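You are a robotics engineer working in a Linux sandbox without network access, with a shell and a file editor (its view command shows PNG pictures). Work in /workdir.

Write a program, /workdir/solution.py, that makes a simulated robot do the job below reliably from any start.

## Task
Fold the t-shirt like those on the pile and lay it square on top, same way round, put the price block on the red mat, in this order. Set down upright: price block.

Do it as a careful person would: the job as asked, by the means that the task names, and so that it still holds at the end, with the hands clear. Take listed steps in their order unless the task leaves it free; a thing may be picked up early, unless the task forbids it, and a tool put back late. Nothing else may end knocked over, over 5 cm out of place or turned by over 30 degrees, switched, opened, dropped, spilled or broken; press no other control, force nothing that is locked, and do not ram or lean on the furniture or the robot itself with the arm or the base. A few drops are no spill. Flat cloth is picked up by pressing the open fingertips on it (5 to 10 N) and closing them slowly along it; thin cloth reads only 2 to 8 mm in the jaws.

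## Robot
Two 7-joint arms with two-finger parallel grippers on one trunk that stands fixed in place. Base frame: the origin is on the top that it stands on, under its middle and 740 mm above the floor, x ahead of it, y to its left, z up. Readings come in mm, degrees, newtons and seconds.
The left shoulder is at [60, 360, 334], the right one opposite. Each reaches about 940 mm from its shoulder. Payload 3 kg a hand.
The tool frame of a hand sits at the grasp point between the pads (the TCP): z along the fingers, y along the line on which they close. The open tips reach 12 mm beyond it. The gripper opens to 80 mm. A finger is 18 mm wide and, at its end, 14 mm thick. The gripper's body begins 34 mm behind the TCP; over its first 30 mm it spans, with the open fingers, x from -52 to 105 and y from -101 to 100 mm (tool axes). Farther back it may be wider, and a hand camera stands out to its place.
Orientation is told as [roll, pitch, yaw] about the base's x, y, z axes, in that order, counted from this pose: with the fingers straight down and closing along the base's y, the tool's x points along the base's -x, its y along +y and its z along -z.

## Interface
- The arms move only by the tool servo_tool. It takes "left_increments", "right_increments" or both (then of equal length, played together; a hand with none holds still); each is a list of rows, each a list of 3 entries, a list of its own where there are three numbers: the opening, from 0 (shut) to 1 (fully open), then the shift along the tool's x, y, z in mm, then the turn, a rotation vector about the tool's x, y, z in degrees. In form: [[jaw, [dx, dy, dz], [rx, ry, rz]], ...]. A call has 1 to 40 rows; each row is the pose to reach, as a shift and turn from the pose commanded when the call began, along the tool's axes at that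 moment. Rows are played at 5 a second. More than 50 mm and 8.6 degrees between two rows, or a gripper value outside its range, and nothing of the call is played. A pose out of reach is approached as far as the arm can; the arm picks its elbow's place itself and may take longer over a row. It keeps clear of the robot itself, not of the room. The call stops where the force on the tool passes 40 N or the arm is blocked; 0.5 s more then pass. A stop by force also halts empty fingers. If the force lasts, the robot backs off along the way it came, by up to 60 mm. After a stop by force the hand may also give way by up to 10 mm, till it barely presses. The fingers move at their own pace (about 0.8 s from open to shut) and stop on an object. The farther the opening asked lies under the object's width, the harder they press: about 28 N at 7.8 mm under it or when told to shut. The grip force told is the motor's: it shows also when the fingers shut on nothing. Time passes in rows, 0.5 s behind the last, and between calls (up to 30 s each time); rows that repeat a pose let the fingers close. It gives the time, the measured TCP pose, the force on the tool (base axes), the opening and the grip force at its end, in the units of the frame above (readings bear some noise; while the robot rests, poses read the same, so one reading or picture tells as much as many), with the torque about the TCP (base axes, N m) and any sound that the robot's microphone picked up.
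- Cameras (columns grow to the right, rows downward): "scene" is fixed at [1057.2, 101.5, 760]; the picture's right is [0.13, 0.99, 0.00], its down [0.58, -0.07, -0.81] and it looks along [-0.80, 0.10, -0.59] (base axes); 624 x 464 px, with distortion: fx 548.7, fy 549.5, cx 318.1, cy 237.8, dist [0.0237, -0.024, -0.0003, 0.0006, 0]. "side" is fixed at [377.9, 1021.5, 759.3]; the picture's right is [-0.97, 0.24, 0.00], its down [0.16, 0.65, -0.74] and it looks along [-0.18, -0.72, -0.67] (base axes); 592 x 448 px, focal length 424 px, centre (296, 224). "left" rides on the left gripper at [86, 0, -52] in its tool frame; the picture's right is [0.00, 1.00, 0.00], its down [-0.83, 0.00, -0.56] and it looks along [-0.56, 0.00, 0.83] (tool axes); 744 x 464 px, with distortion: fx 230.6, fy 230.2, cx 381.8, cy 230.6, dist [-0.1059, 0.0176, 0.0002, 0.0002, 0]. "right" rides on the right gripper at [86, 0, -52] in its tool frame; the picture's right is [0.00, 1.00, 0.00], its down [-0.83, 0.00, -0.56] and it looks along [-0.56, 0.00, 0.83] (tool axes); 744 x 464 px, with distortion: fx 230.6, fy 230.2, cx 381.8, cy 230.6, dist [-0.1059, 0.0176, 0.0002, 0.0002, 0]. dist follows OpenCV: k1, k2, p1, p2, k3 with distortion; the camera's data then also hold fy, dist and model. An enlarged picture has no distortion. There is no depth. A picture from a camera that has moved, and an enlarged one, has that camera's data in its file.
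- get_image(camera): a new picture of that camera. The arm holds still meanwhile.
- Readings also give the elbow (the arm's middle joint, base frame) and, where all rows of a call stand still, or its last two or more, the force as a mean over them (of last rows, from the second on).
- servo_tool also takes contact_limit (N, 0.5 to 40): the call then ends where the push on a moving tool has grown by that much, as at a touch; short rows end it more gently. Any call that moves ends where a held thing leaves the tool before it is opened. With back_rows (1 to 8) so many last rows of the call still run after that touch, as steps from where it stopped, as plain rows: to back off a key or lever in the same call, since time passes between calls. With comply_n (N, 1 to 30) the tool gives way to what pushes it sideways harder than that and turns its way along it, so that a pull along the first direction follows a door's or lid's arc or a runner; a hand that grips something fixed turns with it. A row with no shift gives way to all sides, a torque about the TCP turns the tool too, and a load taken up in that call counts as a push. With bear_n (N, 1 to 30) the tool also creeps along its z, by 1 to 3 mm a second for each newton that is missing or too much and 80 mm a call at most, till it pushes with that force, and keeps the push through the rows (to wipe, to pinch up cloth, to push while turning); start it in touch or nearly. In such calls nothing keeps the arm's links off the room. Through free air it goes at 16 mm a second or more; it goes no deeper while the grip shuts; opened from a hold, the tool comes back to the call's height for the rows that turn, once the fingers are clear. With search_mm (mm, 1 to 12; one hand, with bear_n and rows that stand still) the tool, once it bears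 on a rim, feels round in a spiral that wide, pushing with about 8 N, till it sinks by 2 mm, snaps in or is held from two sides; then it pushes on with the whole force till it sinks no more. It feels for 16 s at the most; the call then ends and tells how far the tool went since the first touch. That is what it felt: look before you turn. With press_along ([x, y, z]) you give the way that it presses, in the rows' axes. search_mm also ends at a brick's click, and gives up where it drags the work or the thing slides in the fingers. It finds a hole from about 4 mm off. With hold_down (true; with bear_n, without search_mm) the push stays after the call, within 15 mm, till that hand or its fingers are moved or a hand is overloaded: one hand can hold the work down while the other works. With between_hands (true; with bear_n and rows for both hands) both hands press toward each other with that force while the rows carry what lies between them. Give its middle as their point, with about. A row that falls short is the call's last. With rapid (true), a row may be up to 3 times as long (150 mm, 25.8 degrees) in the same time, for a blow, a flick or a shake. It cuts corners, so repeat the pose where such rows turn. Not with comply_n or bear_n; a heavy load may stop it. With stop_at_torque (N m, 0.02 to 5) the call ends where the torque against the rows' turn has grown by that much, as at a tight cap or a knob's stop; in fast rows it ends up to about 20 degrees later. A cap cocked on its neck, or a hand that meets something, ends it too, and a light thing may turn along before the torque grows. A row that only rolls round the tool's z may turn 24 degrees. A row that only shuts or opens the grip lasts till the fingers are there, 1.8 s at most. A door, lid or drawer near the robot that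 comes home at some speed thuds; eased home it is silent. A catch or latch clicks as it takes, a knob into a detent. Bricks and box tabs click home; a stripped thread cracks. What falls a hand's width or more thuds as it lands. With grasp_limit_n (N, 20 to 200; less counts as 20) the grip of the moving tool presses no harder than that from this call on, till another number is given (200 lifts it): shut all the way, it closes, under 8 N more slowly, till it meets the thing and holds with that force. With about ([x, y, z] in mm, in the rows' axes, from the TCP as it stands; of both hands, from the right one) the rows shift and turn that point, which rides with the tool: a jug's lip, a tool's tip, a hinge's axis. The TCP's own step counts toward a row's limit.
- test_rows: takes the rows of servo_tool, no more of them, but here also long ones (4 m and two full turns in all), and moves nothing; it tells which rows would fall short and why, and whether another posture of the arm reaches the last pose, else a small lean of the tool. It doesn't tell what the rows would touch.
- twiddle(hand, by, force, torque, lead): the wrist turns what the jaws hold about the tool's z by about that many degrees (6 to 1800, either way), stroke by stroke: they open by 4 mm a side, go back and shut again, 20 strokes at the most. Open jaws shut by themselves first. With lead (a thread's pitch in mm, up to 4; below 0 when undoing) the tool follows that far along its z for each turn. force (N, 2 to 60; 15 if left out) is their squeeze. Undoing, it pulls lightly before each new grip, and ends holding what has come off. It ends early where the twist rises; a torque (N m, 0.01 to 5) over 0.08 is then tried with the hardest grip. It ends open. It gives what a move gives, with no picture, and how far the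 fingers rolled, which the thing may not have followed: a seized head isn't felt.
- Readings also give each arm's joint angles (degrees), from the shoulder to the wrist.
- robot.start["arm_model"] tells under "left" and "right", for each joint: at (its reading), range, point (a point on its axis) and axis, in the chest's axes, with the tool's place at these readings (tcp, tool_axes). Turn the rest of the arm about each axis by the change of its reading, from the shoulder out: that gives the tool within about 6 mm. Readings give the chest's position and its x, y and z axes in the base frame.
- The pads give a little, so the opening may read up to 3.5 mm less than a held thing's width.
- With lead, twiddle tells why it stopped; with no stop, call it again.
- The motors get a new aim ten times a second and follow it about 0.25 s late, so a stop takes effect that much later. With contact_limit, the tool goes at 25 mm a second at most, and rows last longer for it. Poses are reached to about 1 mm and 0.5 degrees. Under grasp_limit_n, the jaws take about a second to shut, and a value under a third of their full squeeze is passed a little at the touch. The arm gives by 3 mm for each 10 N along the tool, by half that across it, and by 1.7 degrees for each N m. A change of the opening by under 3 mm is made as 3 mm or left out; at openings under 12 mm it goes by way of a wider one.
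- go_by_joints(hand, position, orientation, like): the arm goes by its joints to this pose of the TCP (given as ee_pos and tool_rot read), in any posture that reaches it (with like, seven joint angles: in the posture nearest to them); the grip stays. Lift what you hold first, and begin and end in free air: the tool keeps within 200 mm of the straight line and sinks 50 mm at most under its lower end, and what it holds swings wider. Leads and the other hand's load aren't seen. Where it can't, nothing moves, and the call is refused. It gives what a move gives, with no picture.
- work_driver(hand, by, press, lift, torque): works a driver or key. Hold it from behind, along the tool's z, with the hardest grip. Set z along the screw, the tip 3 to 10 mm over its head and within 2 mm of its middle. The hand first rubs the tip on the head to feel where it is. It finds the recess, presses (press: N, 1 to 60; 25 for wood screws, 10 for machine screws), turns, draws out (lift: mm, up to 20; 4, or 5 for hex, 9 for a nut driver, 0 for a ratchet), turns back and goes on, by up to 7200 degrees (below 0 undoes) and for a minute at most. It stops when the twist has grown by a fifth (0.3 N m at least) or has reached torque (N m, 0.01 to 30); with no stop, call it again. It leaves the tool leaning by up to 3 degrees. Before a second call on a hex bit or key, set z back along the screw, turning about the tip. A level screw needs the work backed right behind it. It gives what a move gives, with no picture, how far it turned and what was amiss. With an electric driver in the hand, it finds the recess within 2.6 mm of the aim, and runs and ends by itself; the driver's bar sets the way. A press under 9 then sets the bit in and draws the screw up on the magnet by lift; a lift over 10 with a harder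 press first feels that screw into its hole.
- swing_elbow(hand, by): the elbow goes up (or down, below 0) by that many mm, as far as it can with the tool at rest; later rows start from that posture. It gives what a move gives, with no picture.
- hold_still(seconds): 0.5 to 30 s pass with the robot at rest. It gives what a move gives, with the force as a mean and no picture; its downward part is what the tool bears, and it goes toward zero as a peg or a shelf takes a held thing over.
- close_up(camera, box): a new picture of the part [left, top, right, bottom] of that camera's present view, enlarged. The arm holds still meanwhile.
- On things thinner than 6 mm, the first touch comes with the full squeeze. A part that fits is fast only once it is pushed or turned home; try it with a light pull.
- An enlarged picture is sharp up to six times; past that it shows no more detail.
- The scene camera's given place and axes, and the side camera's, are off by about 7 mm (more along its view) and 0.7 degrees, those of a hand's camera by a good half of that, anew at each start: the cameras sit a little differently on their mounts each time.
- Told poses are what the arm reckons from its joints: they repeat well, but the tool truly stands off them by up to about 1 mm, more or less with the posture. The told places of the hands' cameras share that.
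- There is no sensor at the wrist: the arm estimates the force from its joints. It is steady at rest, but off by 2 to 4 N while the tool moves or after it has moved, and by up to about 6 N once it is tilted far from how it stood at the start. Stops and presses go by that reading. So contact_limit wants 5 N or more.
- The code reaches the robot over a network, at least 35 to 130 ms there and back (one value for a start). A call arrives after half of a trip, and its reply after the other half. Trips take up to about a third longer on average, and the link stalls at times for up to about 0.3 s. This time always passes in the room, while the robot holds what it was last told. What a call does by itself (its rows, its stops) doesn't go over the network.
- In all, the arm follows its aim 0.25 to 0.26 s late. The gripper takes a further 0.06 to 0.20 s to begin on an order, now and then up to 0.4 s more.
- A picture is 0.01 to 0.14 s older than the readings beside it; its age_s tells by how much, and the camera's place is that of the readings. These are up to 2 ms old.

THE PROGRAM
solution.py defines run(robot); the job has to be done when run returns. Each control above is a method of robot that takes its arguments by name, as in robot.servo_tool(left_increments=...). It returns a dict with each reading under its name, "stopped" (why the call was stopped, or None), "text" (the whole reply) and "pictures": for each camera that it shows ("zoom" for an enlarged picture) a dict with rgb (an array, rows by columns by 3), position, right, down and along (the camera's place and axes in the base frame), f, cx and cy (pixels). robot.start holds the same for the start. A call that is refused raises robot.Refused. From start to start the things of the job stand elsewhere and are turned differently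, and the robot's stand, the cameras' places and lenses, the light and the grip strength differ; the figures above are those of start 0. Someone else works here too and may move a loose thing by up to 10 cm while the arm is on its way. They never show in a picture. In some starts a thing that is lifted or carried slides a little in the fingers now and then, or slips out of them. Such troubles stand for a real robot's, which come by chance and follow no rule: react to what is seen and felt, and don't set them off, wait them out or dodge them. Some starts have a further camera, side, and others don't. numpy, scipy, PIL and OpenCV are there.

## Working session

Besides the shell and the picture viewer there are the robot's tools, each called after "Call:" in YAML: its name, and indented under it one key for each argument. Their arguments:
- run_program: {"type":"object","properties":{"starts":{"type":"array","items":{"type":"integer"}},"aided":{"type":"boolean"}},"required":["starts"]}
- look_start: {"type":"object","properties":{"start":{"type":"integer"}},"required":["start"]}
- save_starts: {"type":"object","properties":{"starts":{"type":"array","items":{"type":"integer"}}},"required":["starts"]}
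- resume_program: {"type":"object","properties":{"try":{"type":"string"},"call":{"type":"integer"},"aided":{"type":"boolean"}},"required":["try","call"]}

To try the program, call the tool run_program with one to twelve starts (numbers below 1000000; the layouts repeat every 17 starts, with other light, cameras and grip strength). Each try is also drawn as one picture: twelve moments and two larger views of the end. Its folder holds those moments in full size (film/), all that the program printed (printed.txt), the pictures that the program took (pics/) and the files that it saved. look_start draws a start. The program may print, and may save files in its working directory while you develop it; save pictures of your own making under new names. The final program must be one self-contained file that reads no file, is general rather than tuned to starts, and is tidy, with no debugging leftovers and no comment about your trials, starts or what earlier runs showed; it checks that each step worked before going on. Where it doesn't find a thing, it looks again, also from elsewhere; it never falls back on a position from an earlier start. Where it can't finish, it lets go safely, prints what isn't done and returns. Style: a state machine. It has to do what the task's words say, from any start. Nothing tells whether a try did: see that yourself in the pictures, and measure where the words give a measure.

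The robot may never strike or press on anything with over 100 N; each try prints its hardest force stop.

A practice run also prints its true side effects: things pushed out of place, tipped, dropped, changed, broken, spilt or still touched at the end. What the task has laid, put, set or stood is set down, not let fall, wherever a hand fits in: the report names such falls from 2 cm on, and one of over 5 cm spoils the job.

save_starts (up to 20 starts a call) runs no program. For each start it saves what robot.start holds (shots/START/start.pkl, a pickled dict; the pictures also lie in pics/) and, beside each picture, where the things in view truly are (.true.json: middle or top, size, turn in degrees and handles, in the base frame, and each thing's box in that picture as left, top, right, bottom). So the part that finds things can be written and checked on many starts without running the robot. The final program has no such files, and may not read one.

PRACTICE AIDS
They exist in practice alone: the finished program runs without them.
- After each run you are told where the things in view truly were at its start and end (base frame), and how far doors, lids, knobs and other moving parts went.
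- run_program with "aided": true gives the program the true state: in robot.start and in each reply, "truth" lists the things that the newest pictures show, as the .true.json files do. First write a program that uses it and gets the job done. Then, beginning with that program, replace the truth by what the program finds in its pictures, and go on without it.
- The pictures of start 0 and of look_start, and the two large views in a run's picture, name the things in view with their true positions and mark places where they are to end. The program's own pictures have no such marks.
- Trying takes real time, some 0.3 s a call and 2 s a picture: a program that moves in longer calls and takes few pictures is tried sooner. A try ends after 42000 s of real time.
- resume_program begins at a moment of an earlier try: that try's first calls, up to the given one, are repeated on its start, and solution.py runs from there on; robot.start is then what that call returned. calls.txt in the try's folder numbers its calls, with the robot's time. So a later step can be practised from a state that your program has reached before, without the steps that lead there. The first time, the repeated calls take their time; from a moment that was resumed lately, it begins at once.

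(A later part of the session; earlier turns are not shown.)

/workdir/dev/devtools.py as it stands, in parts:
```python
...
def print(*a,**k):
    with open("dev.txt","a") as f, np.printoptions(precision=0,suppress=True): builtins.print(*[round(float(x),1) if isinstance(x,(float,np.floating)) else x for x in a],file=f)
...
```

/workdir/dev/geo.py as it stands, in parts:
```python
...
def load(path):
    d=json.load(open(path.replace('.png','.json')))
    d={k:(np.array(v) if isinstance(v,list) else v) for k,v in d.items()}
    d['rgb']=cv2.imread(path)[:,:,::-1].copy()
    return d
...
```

Call:
run_program:
  starts: [223,224,225,226,227,228,229,230,231,232,233,234]

```text
start 223: the program ran to its end; ended at 418 s after 171 calls; force stops 0; side effects: none; picture: runs/083_start223/film.png
truly, at the start (base frame, mm): yellow t-shirt middle [146.0, 8.0, 26.0], its own corners (two of the hem, then the upper outer ends) [[132.0, 21.0, 1.0], [140.0, -46.0, 1.0], [146.0, -87.0, 5.0], [115.0, 102.0, 1.0]], the middle of its top edge [100.0, -98.0, 1.0], 24% lying open; price block middle [277.0, 688.0, 18.0], turned -33.0 degrees; red mat top [347.0, 565.0, 3.0], turned 90.0 degrees; folded yellow t-shirt middle [64.0, 597.0, 52.0], turned 91.0 degrees; folded yellow t-shirt middle [58.0, 603.0, 31.0], turned 92.0 degrees; folded yellow t-shirt middle [55.0, 599.0, 10.0], turned 89.0 degrees
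truly, at the end (base frame, mm): yellow t-shirt middle [82.0, 601.0, 78.0], its own corners (two of the hem, then the upper outer ends) [[37.0, 586.0, 77.0], [28.0, 650.0, 83.0], [6.0, 596.0, 84.0], [26.0, 626.0, 73.0]], the middle of its top edge [-27.0, 596.0, 64.0], 26% lying open; price block middle [347.0, 565.0, 21.0], turned -4.0 degrees; red mat top [347.0, 565.0, 3.0], turned 90.0 degrees; folded yellow t-shirt middle [66.0, 599.0, 52.0], turned 92.0 degrees; folded yellow t-shirt middle [57.0, 603.0, 31.0], turned 92.0 degrees; folded yellow t-shirt middle [54.0, 599.0, 10.0], turned 89.0 degrees
The job is done.

start 224: the program ran to its end; ended at 458 s after 189 calls; force stops 0; side effects: none; picture: runs/083_start224/film.png
truly, at the start (base frame, mm): yellow t-shirt middle [176.0, -32.0, 26.0], its own corners (two of the hem, then the upper outer ends) [[159.0, -24.0, 1.0], [189.0, -83.0, 1.0], [208.0, -121.0, 5.0], [114.0, 46.0, 1.0]], the middle of its top edge [169.0, -146.0, 1.0], 24% lying open; price block middle [372.0, 685.0, 18.0], turned 116.0 degrees; red mat top [347.0, 565.0, 3.0], turned 90.0 degrees; folded yellow t-shirt middle [167.0, 654.0, 52.0], turned 109.0 degrees
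truly, at the end (base frame, mm): yellow t-shirt middle [183.0, 662.0, 79.0], its own corners (two of the hem, then the upper outer ends) [[183.0, 640.0, 74.0], [127.0, 724.0, 83.0], [132.0, 708.0, 78.0], [161.0, 620.0, 79.0]], the middle of its top edge [80.0, 633.0, 64.0], 25% lying open; price block middle [346.0, 565.0, 21.0], turned -155.0 degrees; red mat top [347.0, 565.0, 3.0], turned 90.0 degrees; folded yellow t-shirt middle [165.0, 656.0, 52.0], turned 111.0 degrees; folded yellow t-shirt middle [161.0, 660.0, 31.0], turned 110.0 degrees; folded yellow t-shirt middle [157.0, 651.0, 10.0], turned 108.0 degrees
The job is done.

start 225: the program ran to its end; ended at 426 s after 171 calls; force stops 0; side effects: none; picture: runs/083_start225/film.png
truly, at the start (base frame, mm): yellow t-shirt middle [179.0, -6.0, 26.0], its own corners (two of the hem, then the upper outer ends) [[160.0, -4.0, 1.0], [207.0, -52.0, 1.0], [237.0, -81.0, 5.0], [97.0, 49.0, 1.0]], the middle of its top edge [207.0, -118.0, 1.0], 24% lying open; price block middle [309.0, 718.0, 18.0], turned -155.0 degrees; red mat top [347.0, 515.0, 3.0], turned 90.0 degrees; folded yellow t-shirt middle [109.0, 561.0, 52.0], turned 71.0 degrees; folded yellow t-shirt middle [109.0, 571.0, 31.0], turned 72.0 degrees; folded yellow t-shirt middle [102.0, 565.0, 10.0], turned 70.0 degrees
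truly, at the end (base frame, mm): yellow t-shirt middle [116.0, 556.0, 77.0], its own corners (two of the hem, then the upper outer ends) [[50.0, 567.0, 77.0], [52.0, 605.0, 79.0], [68.0, 527.0, 85.0], [60.0, 560.0, 84.0]], the middle of its top edge [22.0, 589.0, 67.0], 25% lying open; price block middle [345.0, 514.0, 21.0], turned 175.0 degrees; red mat top [347.0, 515.0, 3.0], turned 90.0 degrees; folded yellow t-shirt middle [109.0, 564.0, 52.0], turned 73.0 degrees; folded yellow t-shirt middle [108.0, 571.0, 31.0], turned 72.0 degrees; folded yellow t-shirt middle [101.0, 565.0, 10.0], turned 70.0 degrees
The job is done.

start 226: the program ran to its end; ended at 438 s after 188 calls; force stops 1, the hardest at 48 N; side effects: none; picture: runs/083_start226/film.png
truly, at the start (base frame, mm): yellow t-shirt middle [248.0, -52.0, 26.0], its own corners (two of the hem, then the upper outer ends) [[229.0, -50.0, 1.0], [277.0, -96.0, 1.0], [308.0, -125.0, 5.0], [164.0, 1.0, 1.0]], the middle of its top edge [280.0, -162.0, 1.0], 24% lying open; price block middle [399.0, 756.0, 18.0], turned -127.0 degrees; red mat top [397.0, 565.0, 3.0], turned 90.0 degrees; folded yellow t-shirt middle [177.0, 574.0, 52.0], turned 108.0 degrees; folded yellow t-shirt middle [171.0, 579.0, 31.0], turned 109.0 degrees; folded yellow t-shirt middle [167.0, 570.0, 10.0], turned 106.0 degrees
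truly, at the end (base frame, mm): yellow t-shirt middle [184.0, 579.0, 78.0], its own corners (two of the hem, then the upper outer ends) [[139.0, 555.0, 74.0], [100.0, 612.0, 74.0], [121.0, 555.0, 63.0], [154.0, 554.0, 75.0]], the middle of its top edge [80.0, 528.0, 64.0], 28% lying open; price block middle [398.0, 564.0, 21.0], turned 173.0 degrees; red mat top [397.0, 565.0, 3.0], turned 90.0 degrees; folded yellow t-shirt middle [174.0, 576.0, 52.0], turned 108.0 degrees; folded yellow t-shirt middle [169.0, 579.0, 31.0], turned 109.0 degrees; folded yellow t-shirt middle [166.0, 570.0, 10.0], turned 106.0 degrees
Setback in put_block: the fingers shut on nothing
The job is done.

start 227: the program ran to its end; ended at 441 s after 188 calls; force stops 0; side effects: none; picture: runs/083_start227/film.png
truly, at the start (base frame, mm): yellow t-shirt middle [213.0, 25.0, 26.0], its own corners (two of the hem, then the upper outer ends) [[198.0, 37.0, 1.0], [214.0, -28.0, 1.0], [225.0, -69.0, 5.0], [170.0, 115.0, 1.0]], the middle of its top edge [180.0, -85.0, 1.0], 24% lying open; price block middle [398.0, 606.0, 18.0], turned 98.0 degrees; red mat top [347.0, 565.0, 3.0], turned 90.0 degrees; folded yellow t-shirt middle [130.0, 586.0, 52.0], turned 83.0 degrees; folded yellow t-shirt middle [128.0, 598.0, 31.0], turned 84.0 degrees; folded yellow t-shirt middle [122.0, 595.0, 10.0], turned 82.0 degrees
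truly, at the end (base frame, mm): yellow t-shirt middle [143.0, 586.0, 77.0], its own corners (two of the hem, then the upper outer ends) [[86.0, 579.0, 89.0], [108.0, 645.0, 85.0], [115.0, 650.0, 72.0], [99.0, 549.0, 71.0]], the middle of its top edge [36.0, 606.0, 64.0], 26% lying open; price block middle [346.0, 563.0, 21.0], turned -173.0 degrees; red mat top [347.0, 565.0, 3.0], turned 90.0 degrees; folded yellow t-shirt middle [130.0, 590.0, 52.0], turned 84.0 degrees; folded yellow t-shirt middle [127.0, 598.0, 31.0], turned 84.0 degrees; folded yellow t-shirt middle [122.0, 595.0, 10.0], turned 82.0 degrees
The job is done.

start 228: the program ran to its end; ended at 402 s after 170 calls; force stops 0; side effects: none; picture: runs/083_start228/film.png
truly, at the start (base frame, mm): yellow t-shirt middle [258.0, -45.0, 26.0], its own corners (two of the hem, then the upper outer ends) [[239.0, -45.0, 1.0], [290.0, -88.0, 1.0], [322.0, -115.0, 5.0], [171.0, 3.0, 1.0]], the middle of its top edge [296.0, -154.0, 1.0], 24% lying open; price block middle [326.0, 578.0, 18.0], turned 95.0 degrees; red mat top [397.0, 515.0, 3.0], turned 90.0 degrees; folded yellow t-shirt middle [136.0, 565.0, 52.0], turned 68.0 degrees; folded yellow t-shirt middle [137.0, 572.0, 31.0], turned 69.0 degrees; folded yellow t-shirt middle [130.0, 566.0, 10.0], turned 66.0 degrees
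truly, at the end (base frame, mm): yellow t-shirt middle [142.0, 563.0, 75.0], its own corners (two of the hem, then the upper outer ends) [[72.0, 564.0, 74.0], [91.0, 641.0, 68.0], [83.0, 576.0, 80.0], [96.0, 593.0, 72.0]], the middle of its top edge [33.0, 601.0, 64.0], 29% lying open; price block middle [394.0, 517.0, 21.0], turned 95.0 degrees; red mat top [397.0, 515.0, 3.0], turned 90.0 degrees; folded yellow t-shirt middle [136.0, 567.0, 52.0], turned 69.0 degrees; folded yellow t-shirt middle [136.0, 572.0, 31.0], turned 69.0 degrees; folded yellow t-shirt middle [129.0, 567.0, 10.0], turned 66.0 degrees
The job is done.

start 229: the program ran to its end; ended at 476 s after 203 calls; force stops 0; side effects: none; picture: runs/083_start229/film.png
truly, at the start (base frame, mm): yellow t-shirt middle [254.0, -52.0, 26.0], its own corners (two of the hem, then the upper outer ends) [[236.0, -47.0, 1.0], [276.0, -101.0, 1.0], [302.0, -134.0, 5.0], [180.0, 14.0, 1.0]], the middle of its top edge [268.0, -166.0, 1.0], 24% lying open; price block middle [396.0, 600.0, 18.0], turned 73.0 degrees; red mat top [397.0, 465.0, 3.0], turned 90.0 degrees; folded yellow t-shirt middle [212.0, 546.0, 52.0], turned 87.0 degrees; folded yellow t-shirt middle [208.0, 555.0, 31.0], turned 88.0 degrees; folded yellow t-shirt middle [203.0, 551.0, 10.0], turned 85.0 degrees
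truly, at the end (base frame, mm): yellow t-shirt middle [225.0, 546.0, 77.0], its own corners (two of the hem, then the upper outer ends) [[154.0, 526.0, 69.0], [159.0, 602.0, 75.0], [185.0, 594.0, 79.0], [210.0, 496.0, 71.0]], the middle of its top edge [113.0, 532.0, 76.0], 26% lying open; price block middle [396.0, 465.0, 21.0], turned -15.0 degrees; red mat top [397.0, 465.0, 3.0], turned 90.0 degrees; folded yellow t-shirt middle [211.0, 551.0, 52.0], turned 89.0 degrees; folded yellow t-shirt middle [203.0, 553.0, 31.0], turned 88.0 degrees; folded yellow t-shirt middle [199.0, 549.0, 10.0], turned 85.0 degrees
Setback in clear_front: stopped in row 1 (left hand): the force on the tool changed by as much as was asked; the commanded pose now lies on the row's line, as far along as the tool got
Setback in put_block: the price block is no longer where it was seen
Setback in put_block: the price block is no longer where it was seen
The job is done.

start 230: the program ran to its end; ended at 552 s after 228 calls; force stops 0; side effects: none; picture: runs/083_start230/film.png
truly, at the start (base frame, mm): yellow t-shirt middle [315.0, -424.0, 26.0], its own corners (two of the hem, then the upper outer ends) [[299.0, -415.0, 1.0], [324.0, -477.0, 1.0], [340.0, -516.0, 5.0], [261.0, -341.0, 1.0]], the middle of its top edge [298.0, -538.0, 1.0], 24% lying open; price block middle [372.0, 234.0, 18.0], turned -26.0 degrees; red mat top [397.0, 115.0, 3.0], turned 90.0 degrees; folded yellow t-shirt middle [219.0, 36.0, 52.0], turned 71.0 degrees; folded yellow t-shirt middle [219.0, 45.0, 31.0], turned 72.0 degrees; folded yellow t-shirt middle [212.0, 40.0, 10.0], turned 70.0 degrees
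truly, at the end (base frame, mm): yellow t-shirt middle [228.0, 32.0, 76.0], its own corners (two of the hem, then the upper outer ends) [[188.0, 23.0, 73.0], [170.0, 97.0, 77.0], [168.0, 84.0, 70.0], [172.0, -26.0, 80.0]], the middle of its top edge [111.0, 53.0, 64.0], 28% lying open; price block middle [398.0, 113.0, 21.0], turned 63.0 degrees; red mat top [397.0, 115.0, 3.0], turned 90.0 degrees; folded yellow t-shirt middle [211.0, 36.0, 52.0], turned 80.0 degrees; folded yellow t-shirt middle [207.0, 43.0, 31.0], turned 79.0 degrees; folded yellow t-shirt middle [208.0, 40.0, 10.0], turned 81.0 degrees
The job is done.

start 231: the program ran to its end; ended at 564 s after 242 calls; force stops 0; side effects: none; picture: runs/083_start231/film.png
truly, at the start (base frame, mm): yellow t-shirt middle [217.0, -90.0, 26.0], its own corners (two of the hem, then the upper outer ends) [[201.0, -82.0, 1.0], [228.0, -143.0, 1.0], [247.0, -181.0, 5.0], [159.0, -10.0, 1.0]], the middle of its top edge [206.0, -205.0, 1.0], 24% lying open; price block middle [381.0, 722.0, 18.0], turned 26.0 degrees; red mat top [397.0, 565.0, 3.0], turned 90.0 degrees; folded yellow t-shirt middle [105.0, 610.0, 52.0], turned 103.0 degrees; folded yellow t-shirt middle [98.0, 612.0, 31.0], turned 104.0 degrees; folded yellow t-shirt middle [94.0, 603.0, 10.0], turned 102.0 degrees
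truly, at the end (base frame, mm): yellow t-shirt middle [113.0, 614.0, 75.0], its own corners (two of the hem, then the upper outer ends) [[46.0, 576.0, 69.0], [27.0, 657.0, 75.0], [71.0, 567.0, 76.0], [80.0, 577.0, 71.0]], the middle of its top edge [3.0, 582.0, 64.0], 27% lying open; price block middle [394.0, 565.0, 21.0], turned -4.0 degrees; red mat top [397.0, 565.0, 3.0], turned 90.0 degrees; folded yellow t-shirt middle [104.0, 610.0, 52.0], turned 104.0 degrees; folded yellow t-shirt middle [98.0, 612.0, 31.0], turned 104.0 degrees; folded yellow t-shirt middle [94.0, 603.0, 10.0], turned 102.0 degrees
Setback in lay_flat: the hem does not lie free
The job is done.

start 232: the program ran to its end; ended at 420 s after 171 calls; force stops 0; side effects: none; picture: runs/083_start232/film.png
truly, at the start (base frame, mm): yellow t-shirt middle [184.0, -61.0, 26.0], its own corners (two of the hem, then the upper outer ends) [[165.0, -59.0, 1.0], [212.0, -107.0, 1.0], [242.0, -136.0, 5.0], [102.0, -6.0, 1.0]], the middle of its top edge [213.0, -173.0, 1.0], 24% lying open; price block middle [329.0, 719.0, 18.0], turned -167.0 degrees; red mat top [347.0, 565.0, 3.0], turned 90.0 degrees; folded yellow t-shirt middle [168.0, 563.0, 52.0], turned 90.0 degrees; folded yellow t-shirt middle [162.0, 569.0, 31.0], turned 92.0 degrees; folded yellow t-shirt middle [159.0, 564.0, 10.0], turned 89.0 degrees
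truly, at the end (base frame, mm): yellow t-shirt middle [192.0, 561.0, 76.0], its own corners (two of the hem, then the upper outer ends) [[111.0, 534.0, 76.0], [130.0, 613.0, 79.0], [124.0, 566.0, 76.0], [134.0, 584.0, 79.0]], the middle of its top edge [95.0, 552.0, 67.0], 26% lying open; price block middle [347.0, 564.0, 21.0], turned 103.0 degrees; red mat top [347.0, 565.0, 3.0], turned 90.0 degrees; folded yellow t-shirt middle [168.0, 560.0, 52.0], turned 93.0 degrees; folded yellow t-shirt middle [161.0, 568.0, 31.0], turned 92.0 degrees; folded yellow t-shirt middle [158.0, 564.0, 10.0], turned 89.0 degrees
The job is done.

start 233: the program ran to its end; ended at 407 s after 171 calls; force stops 0; side effects: none; picture: runs/083_start233/film.png
truly, at the start (base frame, mm): yellow t-shirt middle [241.0, -1.0, 26.0], its own corners (two of the hem, then the upper outer ends) [[222.0, 0.0, 1.0], [272.0, -45.0, 1.0], [303.0, -73.0, 5.0], [157.0, 50.0, 1.0]], the middle of its top edge [276.0, -111.0, 1.0], 24% lying open; price block middle [372.0, 766.0, 18.0], turned -173.0 degrees; red mat top [397.0, 515.0, 3.0], turned 90.0 degrees; folded yellow t-shirt middle [145.0, 580.0, 52.0], turned 69.0 degrees; folded yellow t-shirt middle [146.0, 587.0, 31.0], turned 70.0 degrees; folded yellow t-shirt middle [139.0, 582.0, 10.0], turned 67.0 degrees
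truly, at the end (base frame, mm): yellow t-shirt middle [161.0, 577.0, 78.0], its own corners (two of the hem, then the upper outer ends) [[85.0, 567.0, 78.0], [127.0, 659.0, 84.0], [115.0, 614.0, 88.0], [118.0, 616.0, 79.0]], the middle of its top edge [67.0, 609.0, 67.0], 25% lying open; price block middle [396.0, 515.0, 21.0], turned -176.0 degrees; red mat top [397.0, 515.0, 3.0], turned 90.0 degrees; folded yellow t-shirt middle [147.0, 582.0, 52.0], turned 70.0 degrees; folded yellow t-shirt middle [145.0, 588.0, 31.0], turned 70.0 degrees; folded yellow t-shirt middle [138.0, 582.0, 10.0], turned 67.0 degrees
The job is done.

start 234: the program ran to its end; ended at 421 s after 173 calls; force stops 0; side effects: none; picture: runs/083_start234/film.png
truly, at the start (base frame, mm): yellow t-shirt middle [184.0, -95.0, 26.0], its own corners (two of the hem, then the upper outer ends) [[168.0, -86.0, 1.0], [192.0, -148.0, 1.0], [208.0, -187.0, 5.0], [131.0, -12.0, 1.0]], the middle of its top edge [167.0, -209.0, 1.0], 24% lying open; price block middle [425.0, 641.0, 18.0], turned 118.0 degrees; red mat top [397.0, 515.0, 3.0], turned 90.0 degrees; folded yellow t-shirt middle [214.0, 557.0, 52.0], turned 62.0 degrees; folded yellow t-shirt middle [216.0, 560.0, 31.0], turned 63.0 degrees; folded yellow t-shirt middle [208.0, 558.0, 10.0], turned 61.0 degrees
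truly, at the end (base frame, mm): yellow t-shirt middle [234.0, 553.0, 76.0], its own corners (two of the hem, then the upper outer ends) [[187.0, 563.0, 73.0], [187.0, 611.0, 71.0], [160.0, 588.0, 66.0], [194.0, 583.0, 75.0]], the middle of its top edge [123.0, 587.0, 64.0], 29% lying open; price block middle [393.0, 515.0, 21.0], turned 87.0 degrees; red mat top [397.0, 515.0, 3.0], turned 90.0 degrees; folded yellow t-shirt middle [216.0, 559.0, 52.0], turned 64.0 degrees; folded yellow t-shirt middle [215.0, 561.0, 31.0], turned 63.0 degrees; folded yellow t-shirt middle [208.0, 558.0, 10.0], turned 61.0 degrees
The job is done.
```

```bash
cd /workdir; cmp solution.py dev/final_v7.py && echo same; wc -l solution.py; cd dev; python3 ends2.py 083
```

```text
same
1925 solution.py
223 along -115..124 across -97..99 box 240 x 189 turn 8 full 0.86
224 along -107..124 across -87..102 box 231 x 187 turn 2 full 0.89
225 along -120..111 across -96..85 box 229 x 179 turn 6 full 0.87
226 along -123..119 across -100..101 box 242 x 199 turn 4 full 0.87
227 along -113..121 across -90..98 box 233 x 187 turn 4 full 0.88
228 along -122..118 across -105..101 box 242 x 203 turn 7 full 0.86
229 along -116..117 across -91..91 box 230 x 181 turn 2 full 0.90
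230 along -128..124 across -99..94 box 242 x 182 turn 8 full 0.90
231 along -122..115 across -86..101 box 240 x 186 turn 2 full 0.87
232 along -108..118 across -104..93 box 231 x 195 turn 6 full 0.86
233 along -103..121 across -87..93 box 225 x 180 turn 2 full 0.90
234 along -110..126 across -88..112 box 235 x 200 turn 2 full 0.87
```

```bash
cd /workdir; ls; cat dev/ends2.py; ls -d */083* 2>/dev/null
```

```text
dev
final.sh
mk.sh
pics
runs
shots
solution.py
src
start0
"""ends2.py RUN: extents of the stack's outline in the pile's frame, last overhead view; enlarged"""
import sys,glob,os,re
from geo import *
G={}; exec(open('/workdir/dev/final_v4.py').read(),G); g=type('g',(),G)
ims=[]
for run in sys.argv[1:]:
  for d in sorted(glob.glob('/workdir/runs/%s*'%run)):
    fs=sorted(f for f in glob.glob(d+'/pics/*_left.png') if '/000_' not in f)
    first=None; grey=g.Picture(load(fs[0])).grey
    for f in fs[:9]:
        p=load(f); s=g.find_slab(g.Picture(p,grey),500,42)
        if s is not None and (first is None or np.linalg.norm(p['position'][:2]-s.centre)<best): first=s; best=np.linalg.norm(p['position'][:2]-s.centre)
    cand=[f for f in fs[-20:] if load(f)['position'][2]>400 and np.linalg.norm(load(f)['position'][:2]-[max(first.centre[0],170),first.centre[1]])<32]
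    p=load(cand[-1]); v=g.Overhead(g.Picture(p,grey),72,500,1.0)
    sh=min(v.garments(),key=lambda s:np.linalg.norm(s.centre-first.centre)); l=first.local(sh.outline)
    b=g.Box.narrowest(sh.outline,first.angle,20)
    print(d[-3:],'along %.0f..%.0f across %.0f..%.0f'%(l[:,0].min(),l[:,0].max(),l[:,1].min(),l[:,1].max()),'box %.0f x %.0f turn %.0f full %.2f'%(b.length,b.width,b.angle-first.angle,sh.area/b.length/b.width))
    a,c=np.meshgrid(np.arange(-140,140,.7),np.arange(-120,120,.7),indexing='ij')
    pts=np.dstack([first.centre+a[...,None]*first.along+c[...,None]*first.across,np.full(a.shape,76.)])
    P=g.Picture(p,grey); im=np.ascontiguousarray(P.sample(P.rgb,pts).astype(np.uint8))
    cv2.rectangle(im,(int((120-94.5)/.7),int((140-104)/.7)),(int((120+94.5)/.7),int((140+114.5)/.7)),(0,255,255),1)
    cv2.line(im,(int(120/.7),0),(int(120/.7),60),(0,255,255),1)
    cv2.putText(im,d[-3:],(4,16),0,0.6,(255,0,255),2); ims.append(im)
save('/tmp/s.png',tile(ims,4))
runs/083_start223
runs/083_start224
runs/083_start225
runs/083_start226
runs/083_start227
runs/083_start228
runs/083_start229
runs/083_start230
runs/083_start231
runs/083_start232
runs/083_start233
runs/083_start234
```

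View /tmp/s.png

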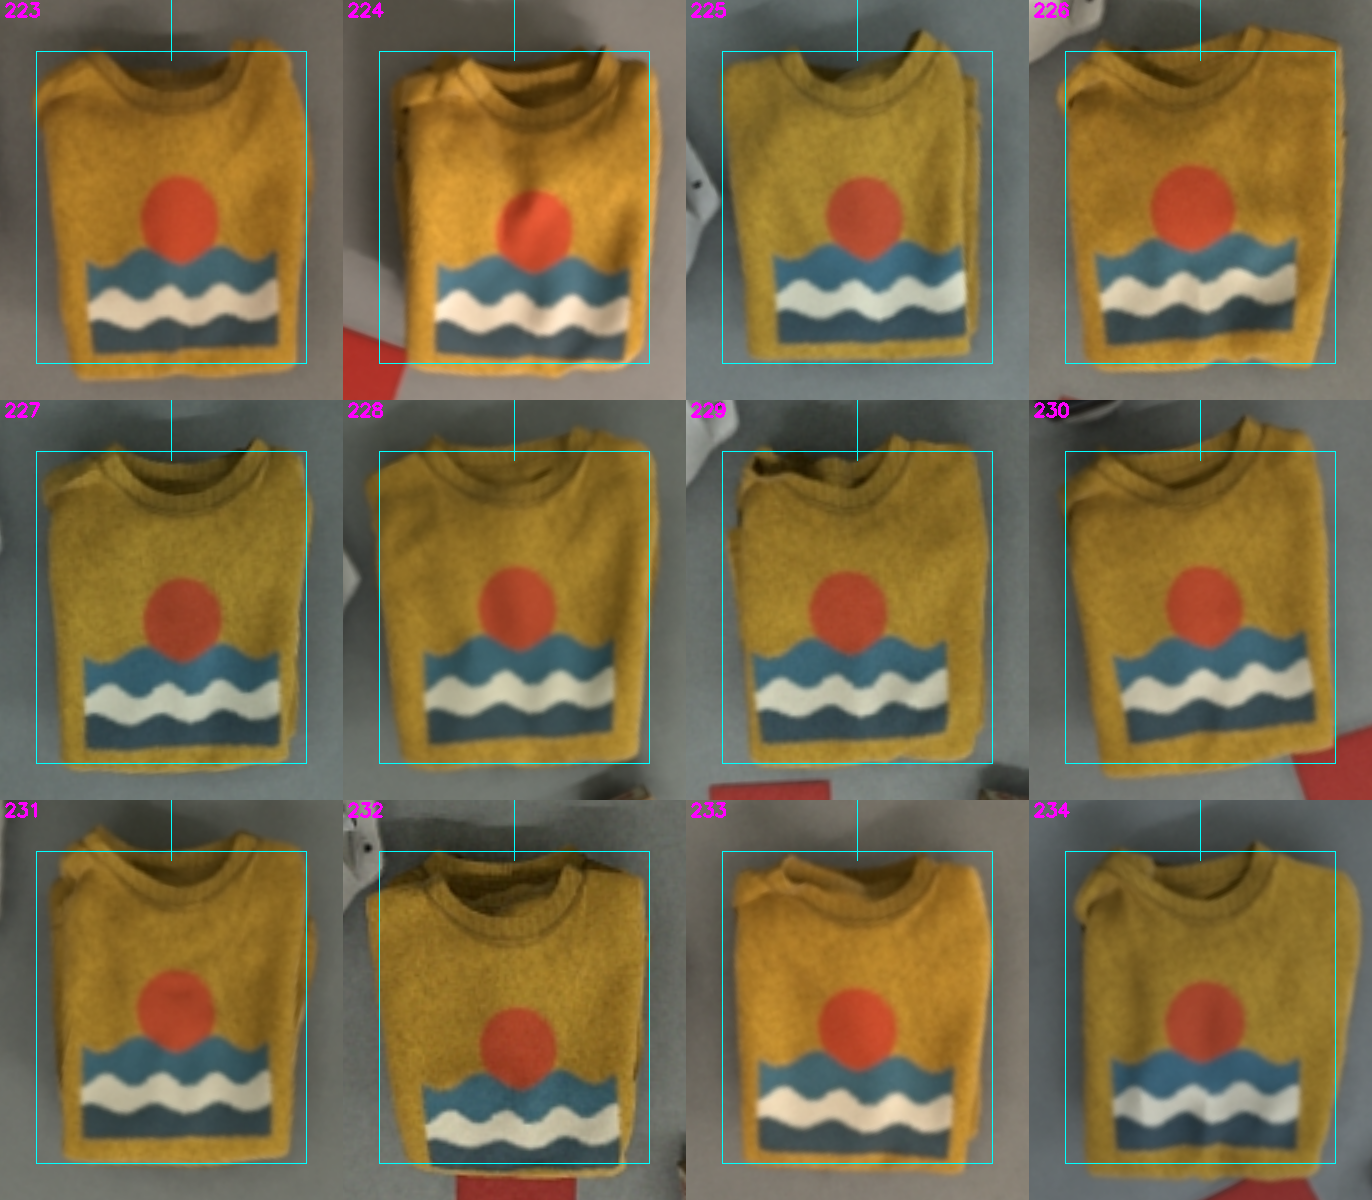

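```bash
cd /workdir/runs; ls 083_start234; ls 083_start234/film; cat 083_start234/printed.txt; for d in 083_start*; do echo == $d; ls $d | tr '\n' ' '; echo; done | head -6
```

```text
calls.txt
film
film.png
pics
printed.txt
solution.py
00_0s.png
01_18s.png
02_46s.png
03_76s.png
04_106s.png
05_128s.png
06_161s.png
07_198s.png
08_249s.png
09_293s.png
10_370s.png
11_421s.png
The job is done.
== 083_start223
calls.txt film film.png pics printed.txt solution.py 
== 083_start224
calls.txt film film.png pics printed.txt solution.py 
== 083_start225
calls.txt film film.png pics printed.txt solution.py 
```

View /workdir/runs/083_start234/film.png

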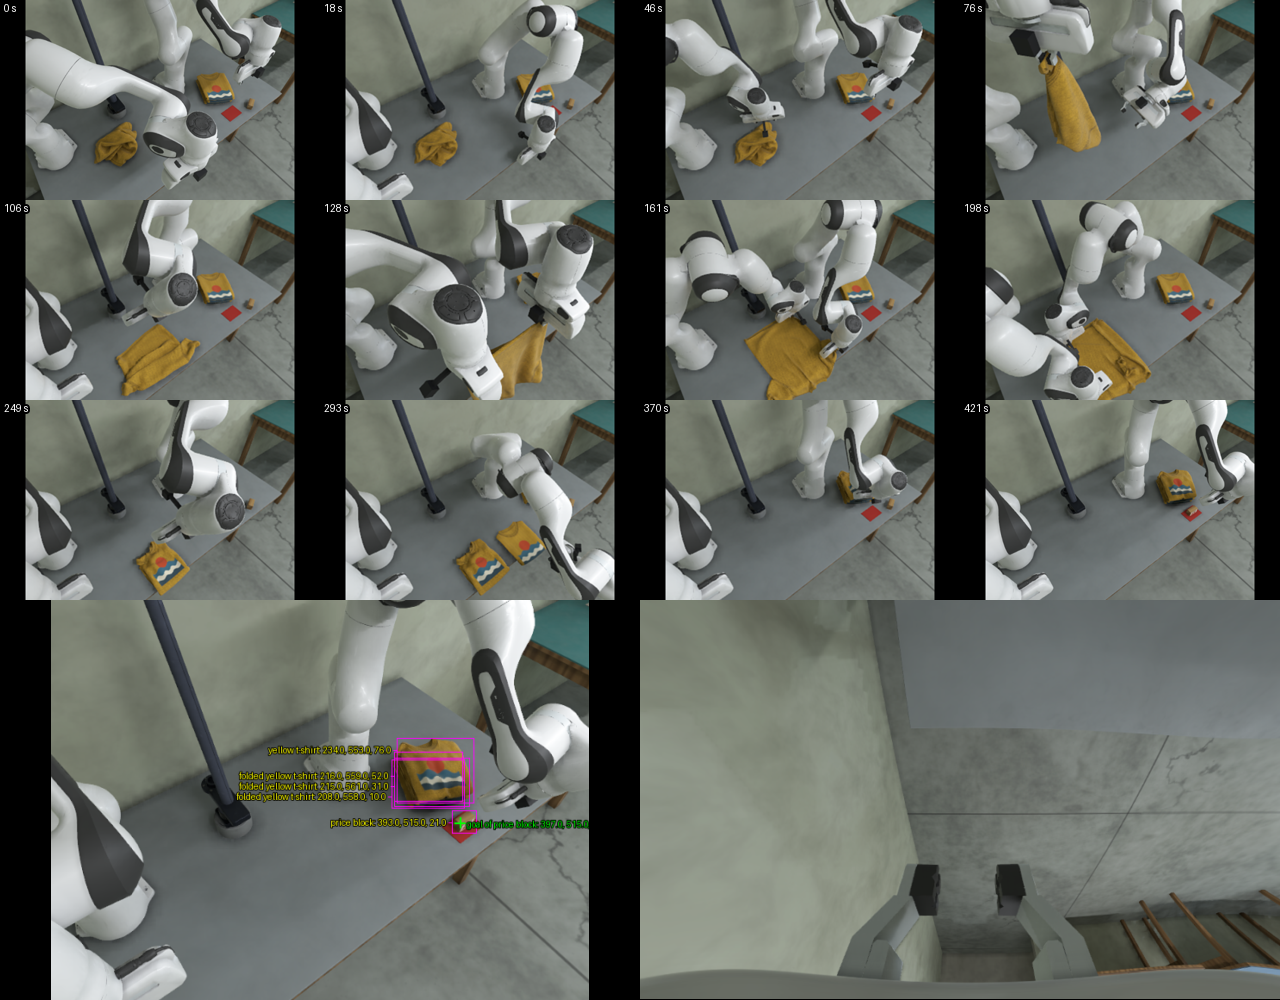

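View /workdir/runs/083_start229/film.png

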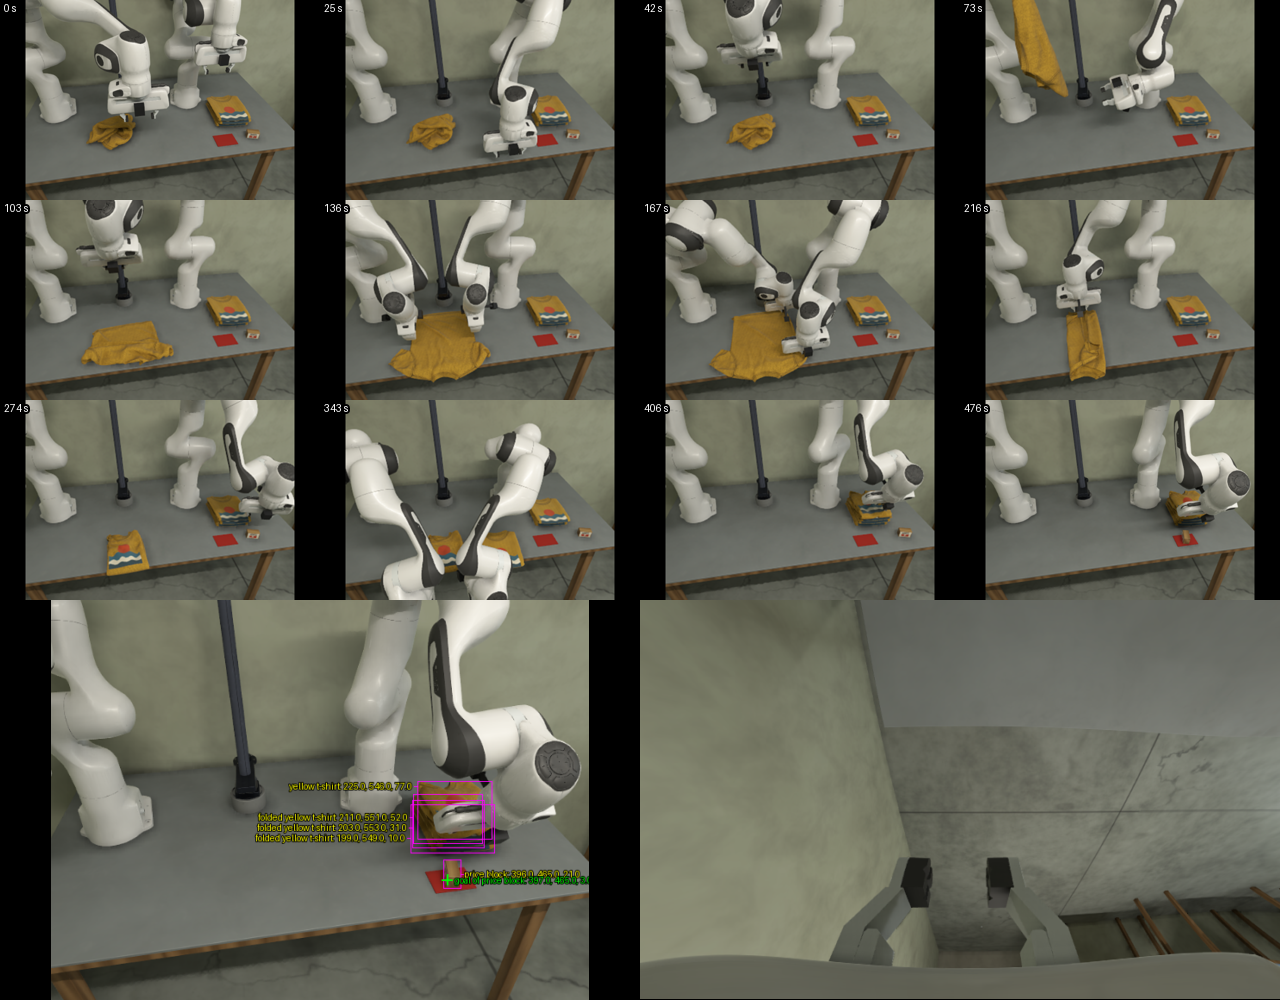

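```bash
cd /workdir/dev; cat geo.py | head -60; python3 - <<'E'
import glob
from geo import *
for s in ('229','234'):
    fs=sorted(glob.glob('/workdir/runs/083_start%s/pics/*.png'%s))
    for f in fs[-22:]:
        p=load(f); print(s,f.split('/')[-1],np.round(p['position']),np.round(p['along'],2),p['rgb'].shape)
E
```

```text
import cv2, numpy as np, json, pickle
def load(path):
    d=json.load(open(path.replace('.png','.json')))
    d={k:(np.array(v) if isinstance(v,list) else v) for k,v in d.items()}
    d['rgb']=cv2.imread(path)[:,:,::-1].copy()
    return d
def project(pic,P):
    d=np.asarray(P,float)-pic['position']
    z=d@pic['along']; ok=z>1; z=np.where(ok,z,1)
    x=d@pic['right']/z; y=d@pic['down']/z
    r2=x*x+y*y
    if 'dist' in pic and pic['dist'] is not None:
        k1,k2,p1,p2,k3=pic['dist']
        ok&=r2<(8 if pic['f']<300 else 1.0)
        s=1+k1*r2+k2*r2**2+k3*r2**3
        x,y=x*s+2*p1*x*y+p2*(r2+2*x*x), y*s+p1*(r2+2*y*y)+2*p2*x*y
    u=pic['f']*x+pic['cx']; v=pic.get('fy',pic['f'])*y+pic['cy']
    return np.stack([np.where(ok,u,-1e4),np.where(ok,v,-1e4)],-1)
def ortho(pic,x0,x1,y0,y1,z=0,res=1.0):
    X,Y=np.meshgrid(np.arange(x0,x1,res),np.arange(y0,y1,res),indexing='ij')
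    uv=project(pic,np.stack([X,Y,np.full_like(X,z,dtype=float)],-1)).astype(np.float32)
    return cv2.remap(pic['rgb'],uv[...,0],uv[...,1],cv2.INTER_CUBIC)
def grid(im,x0,y0,res,step=100):
    im=im.copy()
    for x in range(int(np.ceil(x0/step))*step,int(x0+im.shape[0]*res),step):
        r=int((x-x0)/res); im[r,::3]=(0,255,255); cv2.putText(im,str(x),(2,r-2),0,0.4,(255,0,0),1)
    for y in range(int(np.ceil(y0/step))*step,int(y0+im.shape[1]*res),step):
        c=int((y-y0)/res); im[::3,c]=(0,255,255); cv2.putText(im,str(y),(c+2,12),0,0.4,(255,0,0),1)
    return im
def save(name,rgb): cv2.imwrite(name,np.ascontiguousarray(rgb[:,:,::-1]))
def tile(ims,n):
    h=max(i.shape[0] for i in ims); w=max(i.shape[1] for i in ims)
    ims=[np.pad(i,((0,h-i.shape[0]),(0,w-i.shape[1]),(0,0))) for i in ims]
    while len(ims)%n: ims.append(np.zeros_like(ims[0]))
    return np.vstack([np.hstack(ims[i:i+n]) for i in range(0,len(ims),n)])
229 159_left.png [264. 546. 490.] [ 0.01  0.   -1.  ] (464, 744, 3)
229 160_left.png [264. 546. 490.] [ 0.01  0.   -1.  ] (464, 744, 3)
229 171_left.png [396.   3. 490.] [ 0.01 -0.   -1.  ] (464, 744, 3)
229 173_left.png [472. 236. 490.] [ 0. -0. -1.] (464, 744, 3)
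229 186_left.png [422. 236. 489.] [ 0.01 -0.   -1.  ] (464, 744, 3)
229 202_left.png [214. 545. 490.] [ 0. -0. -1.] (464, 744, 3)
229 203_left.png [214. 545. 490.] [ 0. -0. -1.] (464, 744, 3)
229 205_left.png [397. 465. 489.] [ 0.  0. -1.] (464, 744, 3)
229 207_left.png [399. 663. 490.] [ 0.  0. -1.] (464, 744, 3)
229 209_left.png [398. 661. 290.] [ 0.  0. -1.] (464, 744, 3)
229 211_left.png [420. 746. 192.] [-0.13 -0.54 -0.83] (464, 744, 3)
229 213_left.png [397. 465. 490.] [ 0.  0. -1.] (464, 744, 3)
229 215_left.png [400. 661. 490.] [ 0.  0. -1.] (464, 744, 3)
229 218_left.png [397. 662. 290.] [ 0.  0. -1.] (464, 744, 3)
229 220_left.png [420. 746. 192.] [-0.14 -0.55 -0.83] (464, 744, 3)
229 222_left.png [397. 465. 490.] [ 0.01  0.   -1.  ] (464, 744, 3)
229 224_left.png [398. 664. 490.] [ 0.01 -0.   -1.  ] (464, 744, 3)
229 226_left.png [398. 662. 290.] [ 0.    0.01 -1.  ] (464, 744, 3)
229 228_left.png [422. 746. 191.] [-0.14 -0.54 -0.83] (464, 744, 3)
229 238_left.png [397. 465. 490.] [ 0.01 -0.   -1.  ] (464, 744, 3)
229 240_left.png [397. 465. 490.] [ 0.01 -0.   -1.  ] (464, 744, 3)
229 243_left.png [397. 465. 290.] [ 0.  0. -1.] (464, 744, 3)
234 066_left.png [300.  -0. 490.] [ 0. -0. -1.] (464, 744, 3)
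234 084_left.png [352.  -0. 489.] [ 0.01  0.   -1.  ] (464, 744, 3)
234 113_left.png [320.   9. 489.] [ 0.01 -0.   -1.  ] (464, 744, 3)
234 127_left.png [403.  36. 489.] [ 0.01 -0.   -1.  ] (464, 744, 3)
234 129_left.png [267. 555. 489.] [ 0.01  0.   -1.  ] (464, 744, 3)
234 131_left.png [372. 634. 489.] [ 0.  0. -1.] (464, 744, 3)
234 133_left.png [428. 641. 290.] [ 0.  0. -1.] (464, 744, 3)
234 135_left.png [266. 554. 490.] [ 0.01  0.   -1.  ] (464, 744, 3)
234 142_left.png [266. 553. 490.] [ 0.01  0.   -1.  ] (464, 744, 3)
234 143_left.png [266. 553. 490.] [ 0.01  0.   -1.  ] (464, 744, 3)
234 154_left.png [401.  14. 490.] [ 0.  0. -1.] (464, 744, 3)
234 156_left.png [472. 247. 490.] [ 0. -0. -1.] (464, 744, 3)
234 169_left.png [423. 245. 490.] [ 0.01  0.   -1.  ] (464, 744, 3)
234 186_left.png [216. 554. 490.] [ 0. -0. -1.] (464, 744, 3)
234 187_left.png [216. 554. 490.] [ 0. -0. -1.] (464, 744, 3)
234 189_left.png [399. 514. 490.] [ 0. -0. -1.] (464, 744, 3)
234 191_left.png [429. 642. 489.] [ 0. -0. -1.] (464, 744, 3)
234 193_left.png [428. 640. 290.] [ 0.01 -0.   -1.  ] (464, 744, 3)
234 196_left.png [507. 682. 191.] [-0.5  -0.26 -0.83] (464, 744, 3)
234 206_left.png [398. 514. 489.] [ 0.01 -0.   -1.  ] (464, 744, 3)
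234 208_left.png [398. 514. 489.] [ 0.01 -0.   -1.  ] (464, 744, 3)
234 210_left.png [396. 513. 290.] [-0. -0. -1.] (464, 744, 3)
```

```bash
cd /workdir; grep -n "^class \|^def \|^    def " solution.py | sed -n 1,220p
```

```text
42:class Setback(Exception):
46:class NoRoom(Setback):
50:class Missed(Setback):
54:def unit(v):
59:def heading(v):
63:def direction(angle):
67:def leftward(v):
71:def wrap(angle, period=360.0):
75:def at(xy, z):
79:def turn(axis, angle):
83:def tool(yaw, pitch=0.0, roll=0.0):
88:def jaws_along_x(side, tilt=0.0, swing=0.0, yaw=0.0):
96:def tool_angles(axes):
102:class Arm:
105:    def __init__(self, model, chest, chest_axes):
117:    def _place_spheres(self):
141:    def _links(self, q):
153:    def pose(self, q):
157:    def spheres(self, q):
161:    def step(self, q, position, axes, limit=25.0):
175:    def seeds(self, position):
182:    def solve(self, q, position, axes):
194:    def follow(self, q, positions, axes):
206:def distances(a, b):
212:class Room:
218:    def __init__(self, arms):
224:    def clearance(self, hand, q):
245:    def between(self, q):
254:class Way:
257:    def __init__(self, position=None, axes=None, jaw=None, step=45.0, rows=1):
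262:def tip_at(point, axes, **more):
267:def filled(ways, start):
278:def rows_needed(a, b, step=None, spin=7.5):
283:def sampled(ways, counts):
298:class Plan:
301:    def __init__(self, option, ways, postures, clearance):
304:    def part(self, first, last=None):
308:class Body:
313:    def __init__(self, robot):
322:    def position(self, hand):
325:    def axes(self, hand):
329:    def posture(self, hand):
332:    def gap(self, hand):
335:    def grip(self, hand):
338:    def here(self, hand):
343:    def call(self, control, **arguments):
351:    def holds(self, hand):
355:    def move(self, ways, may_stop=False, **options):
385:    def spin_by(self, hand, angle, rows):
396:    def plan(self, options, costs=None, placed=()):
426:    def _rank(self, hand, lists, counts, costs, placed):
446:    def _partner(self, ranked, hand, pick, count):
457:    def _sweep(self, hand, a, b, other, floor, apart):
464:    def _route(self, hand, now, goal, other, apart):
486:    def rest_posture(self, hand):
492:    def _legs(self, goals, roundabout):
512:    def travel(self, goals, roundabout=False):
527:    def rest(self, *hands):
530:    def begin(self, plan):
538:class Picture:
541:    def __init__(self, data, grey=None):
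550:    def _table_colour(self):
558:    def project(self, points):
571:    def sees(self, points):
575:    def sample(self, image, points):
580:    def colours(self, points=None):
584:class Colours:
587:    def __init__(self, image):
601:class Grid:
604:    def __init__(self, x_range, y_range, cell=2.0):
608:    def points(self, z):
611:    def outline(self, mask):
615:    def lookup(self, mask, xy):
622:def disc(radius):
626:def grown(mask, radius):
630:def opened(mask, radius):
634:def closed(mask, radius):
638:def pieces(mask, least=1):
645:def largest(mask):
652:class Box:
655:    def __init__(self, points, angle):
664:    def narrowest(cls, points, near=0.0, span=90.0):
669:    def point(self, along, across=0.0):
672:    def local(self, xy):
676:class Patch:
679:    def __init__(self, grid, mask):
685:    def covers(self, xy):
688:    def fullness(self, radius):
695:class Overhead:
698:    def __init__(self, picture, z, front_edge, cell=2.0):
705:    def filled_by(self, slab):
713:    def patches(self, mask, least, most=np.inf):
718:    def red_patches(self):
727:    def garments(self, slabs=()):
736:    def prints(self):
749:def find_slab(picture, front_edge, base, near=None):
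757:def find_shirt(picture, front_edge, slabs, z):
767:def find_sun(picture, front_edge, z, near):
773:def find_mat(picture, front_edge):
783:def find_block(picture, front_edge):
797:def find_rim(picture, grid, axis):
805:def carved(pictures, grid, heights):
818:def summits(values, places, apart):
830:def inward_from(shirt, tip):
836:def find_lobe(heap):
842:def find_hanging_tips(pictures, holder):
856:class NearEdge:
859:    def __init__(self, shirt):
874:class Layout:
877:    def __init__(self, shirt):
894:    def point(self, along, across=0.0):
897:    def reach(self, side, along):
904:class Packet(Box):
907:    def __init__(self, shirt):
914:    def is_neat(self, slack):
925:class Slab:
936:    def __init__(self, centre, angle, base):
943:    def is_in_the_middle(self):
947:    def shoved_to(self, goal):
961:    def way(self, side, tipped, slope, opening, depth, forward=0.0, lift=0.0, **more):
969:    def hook(self, side, depth):
977:    def scoop(self, side, depth):
987:    def release(self, side, depth):
999:class Job:
1010:    def __init__(self, robot):
1028:    def picture(self, camera):
1035:    def look_down(self, xy, height=490.0, yaws=(0, 45, -45, 90, -90)):
1045:    def search(self, name, finder, near=None, height=490.0):
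1057:    def within_view(xy):
1061:    def find_shirt(self, picture, z):
1064:    def see_shirt(self, z=4.0):
1069:    def see_slab(self, near, base):
1073:    def see_sun(self, near, z):
1077:    def see_mat(self, near=None):
1080:    def see_block(self):
1092:    def shut(self, hands, slowly=False, **options):
1103:    def pinch(self, plan, opening=0.4, lift=14):
1114:    def carry(self, ways, failure=Setback, **options):
1120:    def let_go(self):
1144:    def survey(self):
1154:    def measure_front_edge(self):
1163:    def feel_front_edge(self, seen, y):
1174:    def table_reach(self, y):
1180:    def align_camera(self):
1194:    def hanging_place(hand):
1198:    def pinches(shirt, tip):
1207:    def on_table(self, shirt):
1211:    def far_corner(self, shirt, bearing):
1214:    def lift(self, hand, shirt, tip, swaps):
1228:    def make_room(self):
1234:    def lift_heap(self):
1239:    def start_over(self):
1252:    def lay_out(self):
1261:    def lift_far_end(self):
1267:    def take_sleeves(self, shirt, corners):
1286:    def see_tips(self, hand, level, again=False):
1306:    def spin(self, hand, angle):
1314:    def choose_tip(self, tips, axis):
1321:    def free_side(tip, tips, axis):
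1326:    def take_tip(self):
1358:    def hang_at(self, *places, lean=0.0):
1365:    def hang_from(self, hand):
1372:    def spread_hem(self):
1404:    def lay_flat(self):
1441:    def measure_shirt(self):
1457:    def fold_left_side(self):
1461:    def fold_right_side(self):
1465:    def sleeve_spot(self, side):
1473:    def fold_side(self, own):
1500:    def fold_in_half(self):
1540:    def check_packet(self):
1552:    def clear_front(self):
1562:    def spot_beside_pile(self, block):
1576:    def spot_behind_tray(self, block):
1582:    def slide_tray_out(self):
1606:    def ferry(self, source, target, height):
1638:    def fetch_tray(self):
1652:    def load_tray(self):
1698:    def shirt_offset(self, slab):
1704:    def return_tray(self):
1710:    def push_tray_home(self):
1726:    def smooth_shirt(self):
1745:    def square_shirt(self):
1774:    def see_rest_of_pile(self):
1779:    def shove(self, goal):
1809:    def shove_pile_aside(self):
1822:    def shove_pile_home(self):
1834:    def move_block(self, block, goal, level):
1874:    def put_block(self):
1886:    def after(self, state, setback):
1901:    def step(self, state):
1912:    def run(self):
1924:def run(robot):
```

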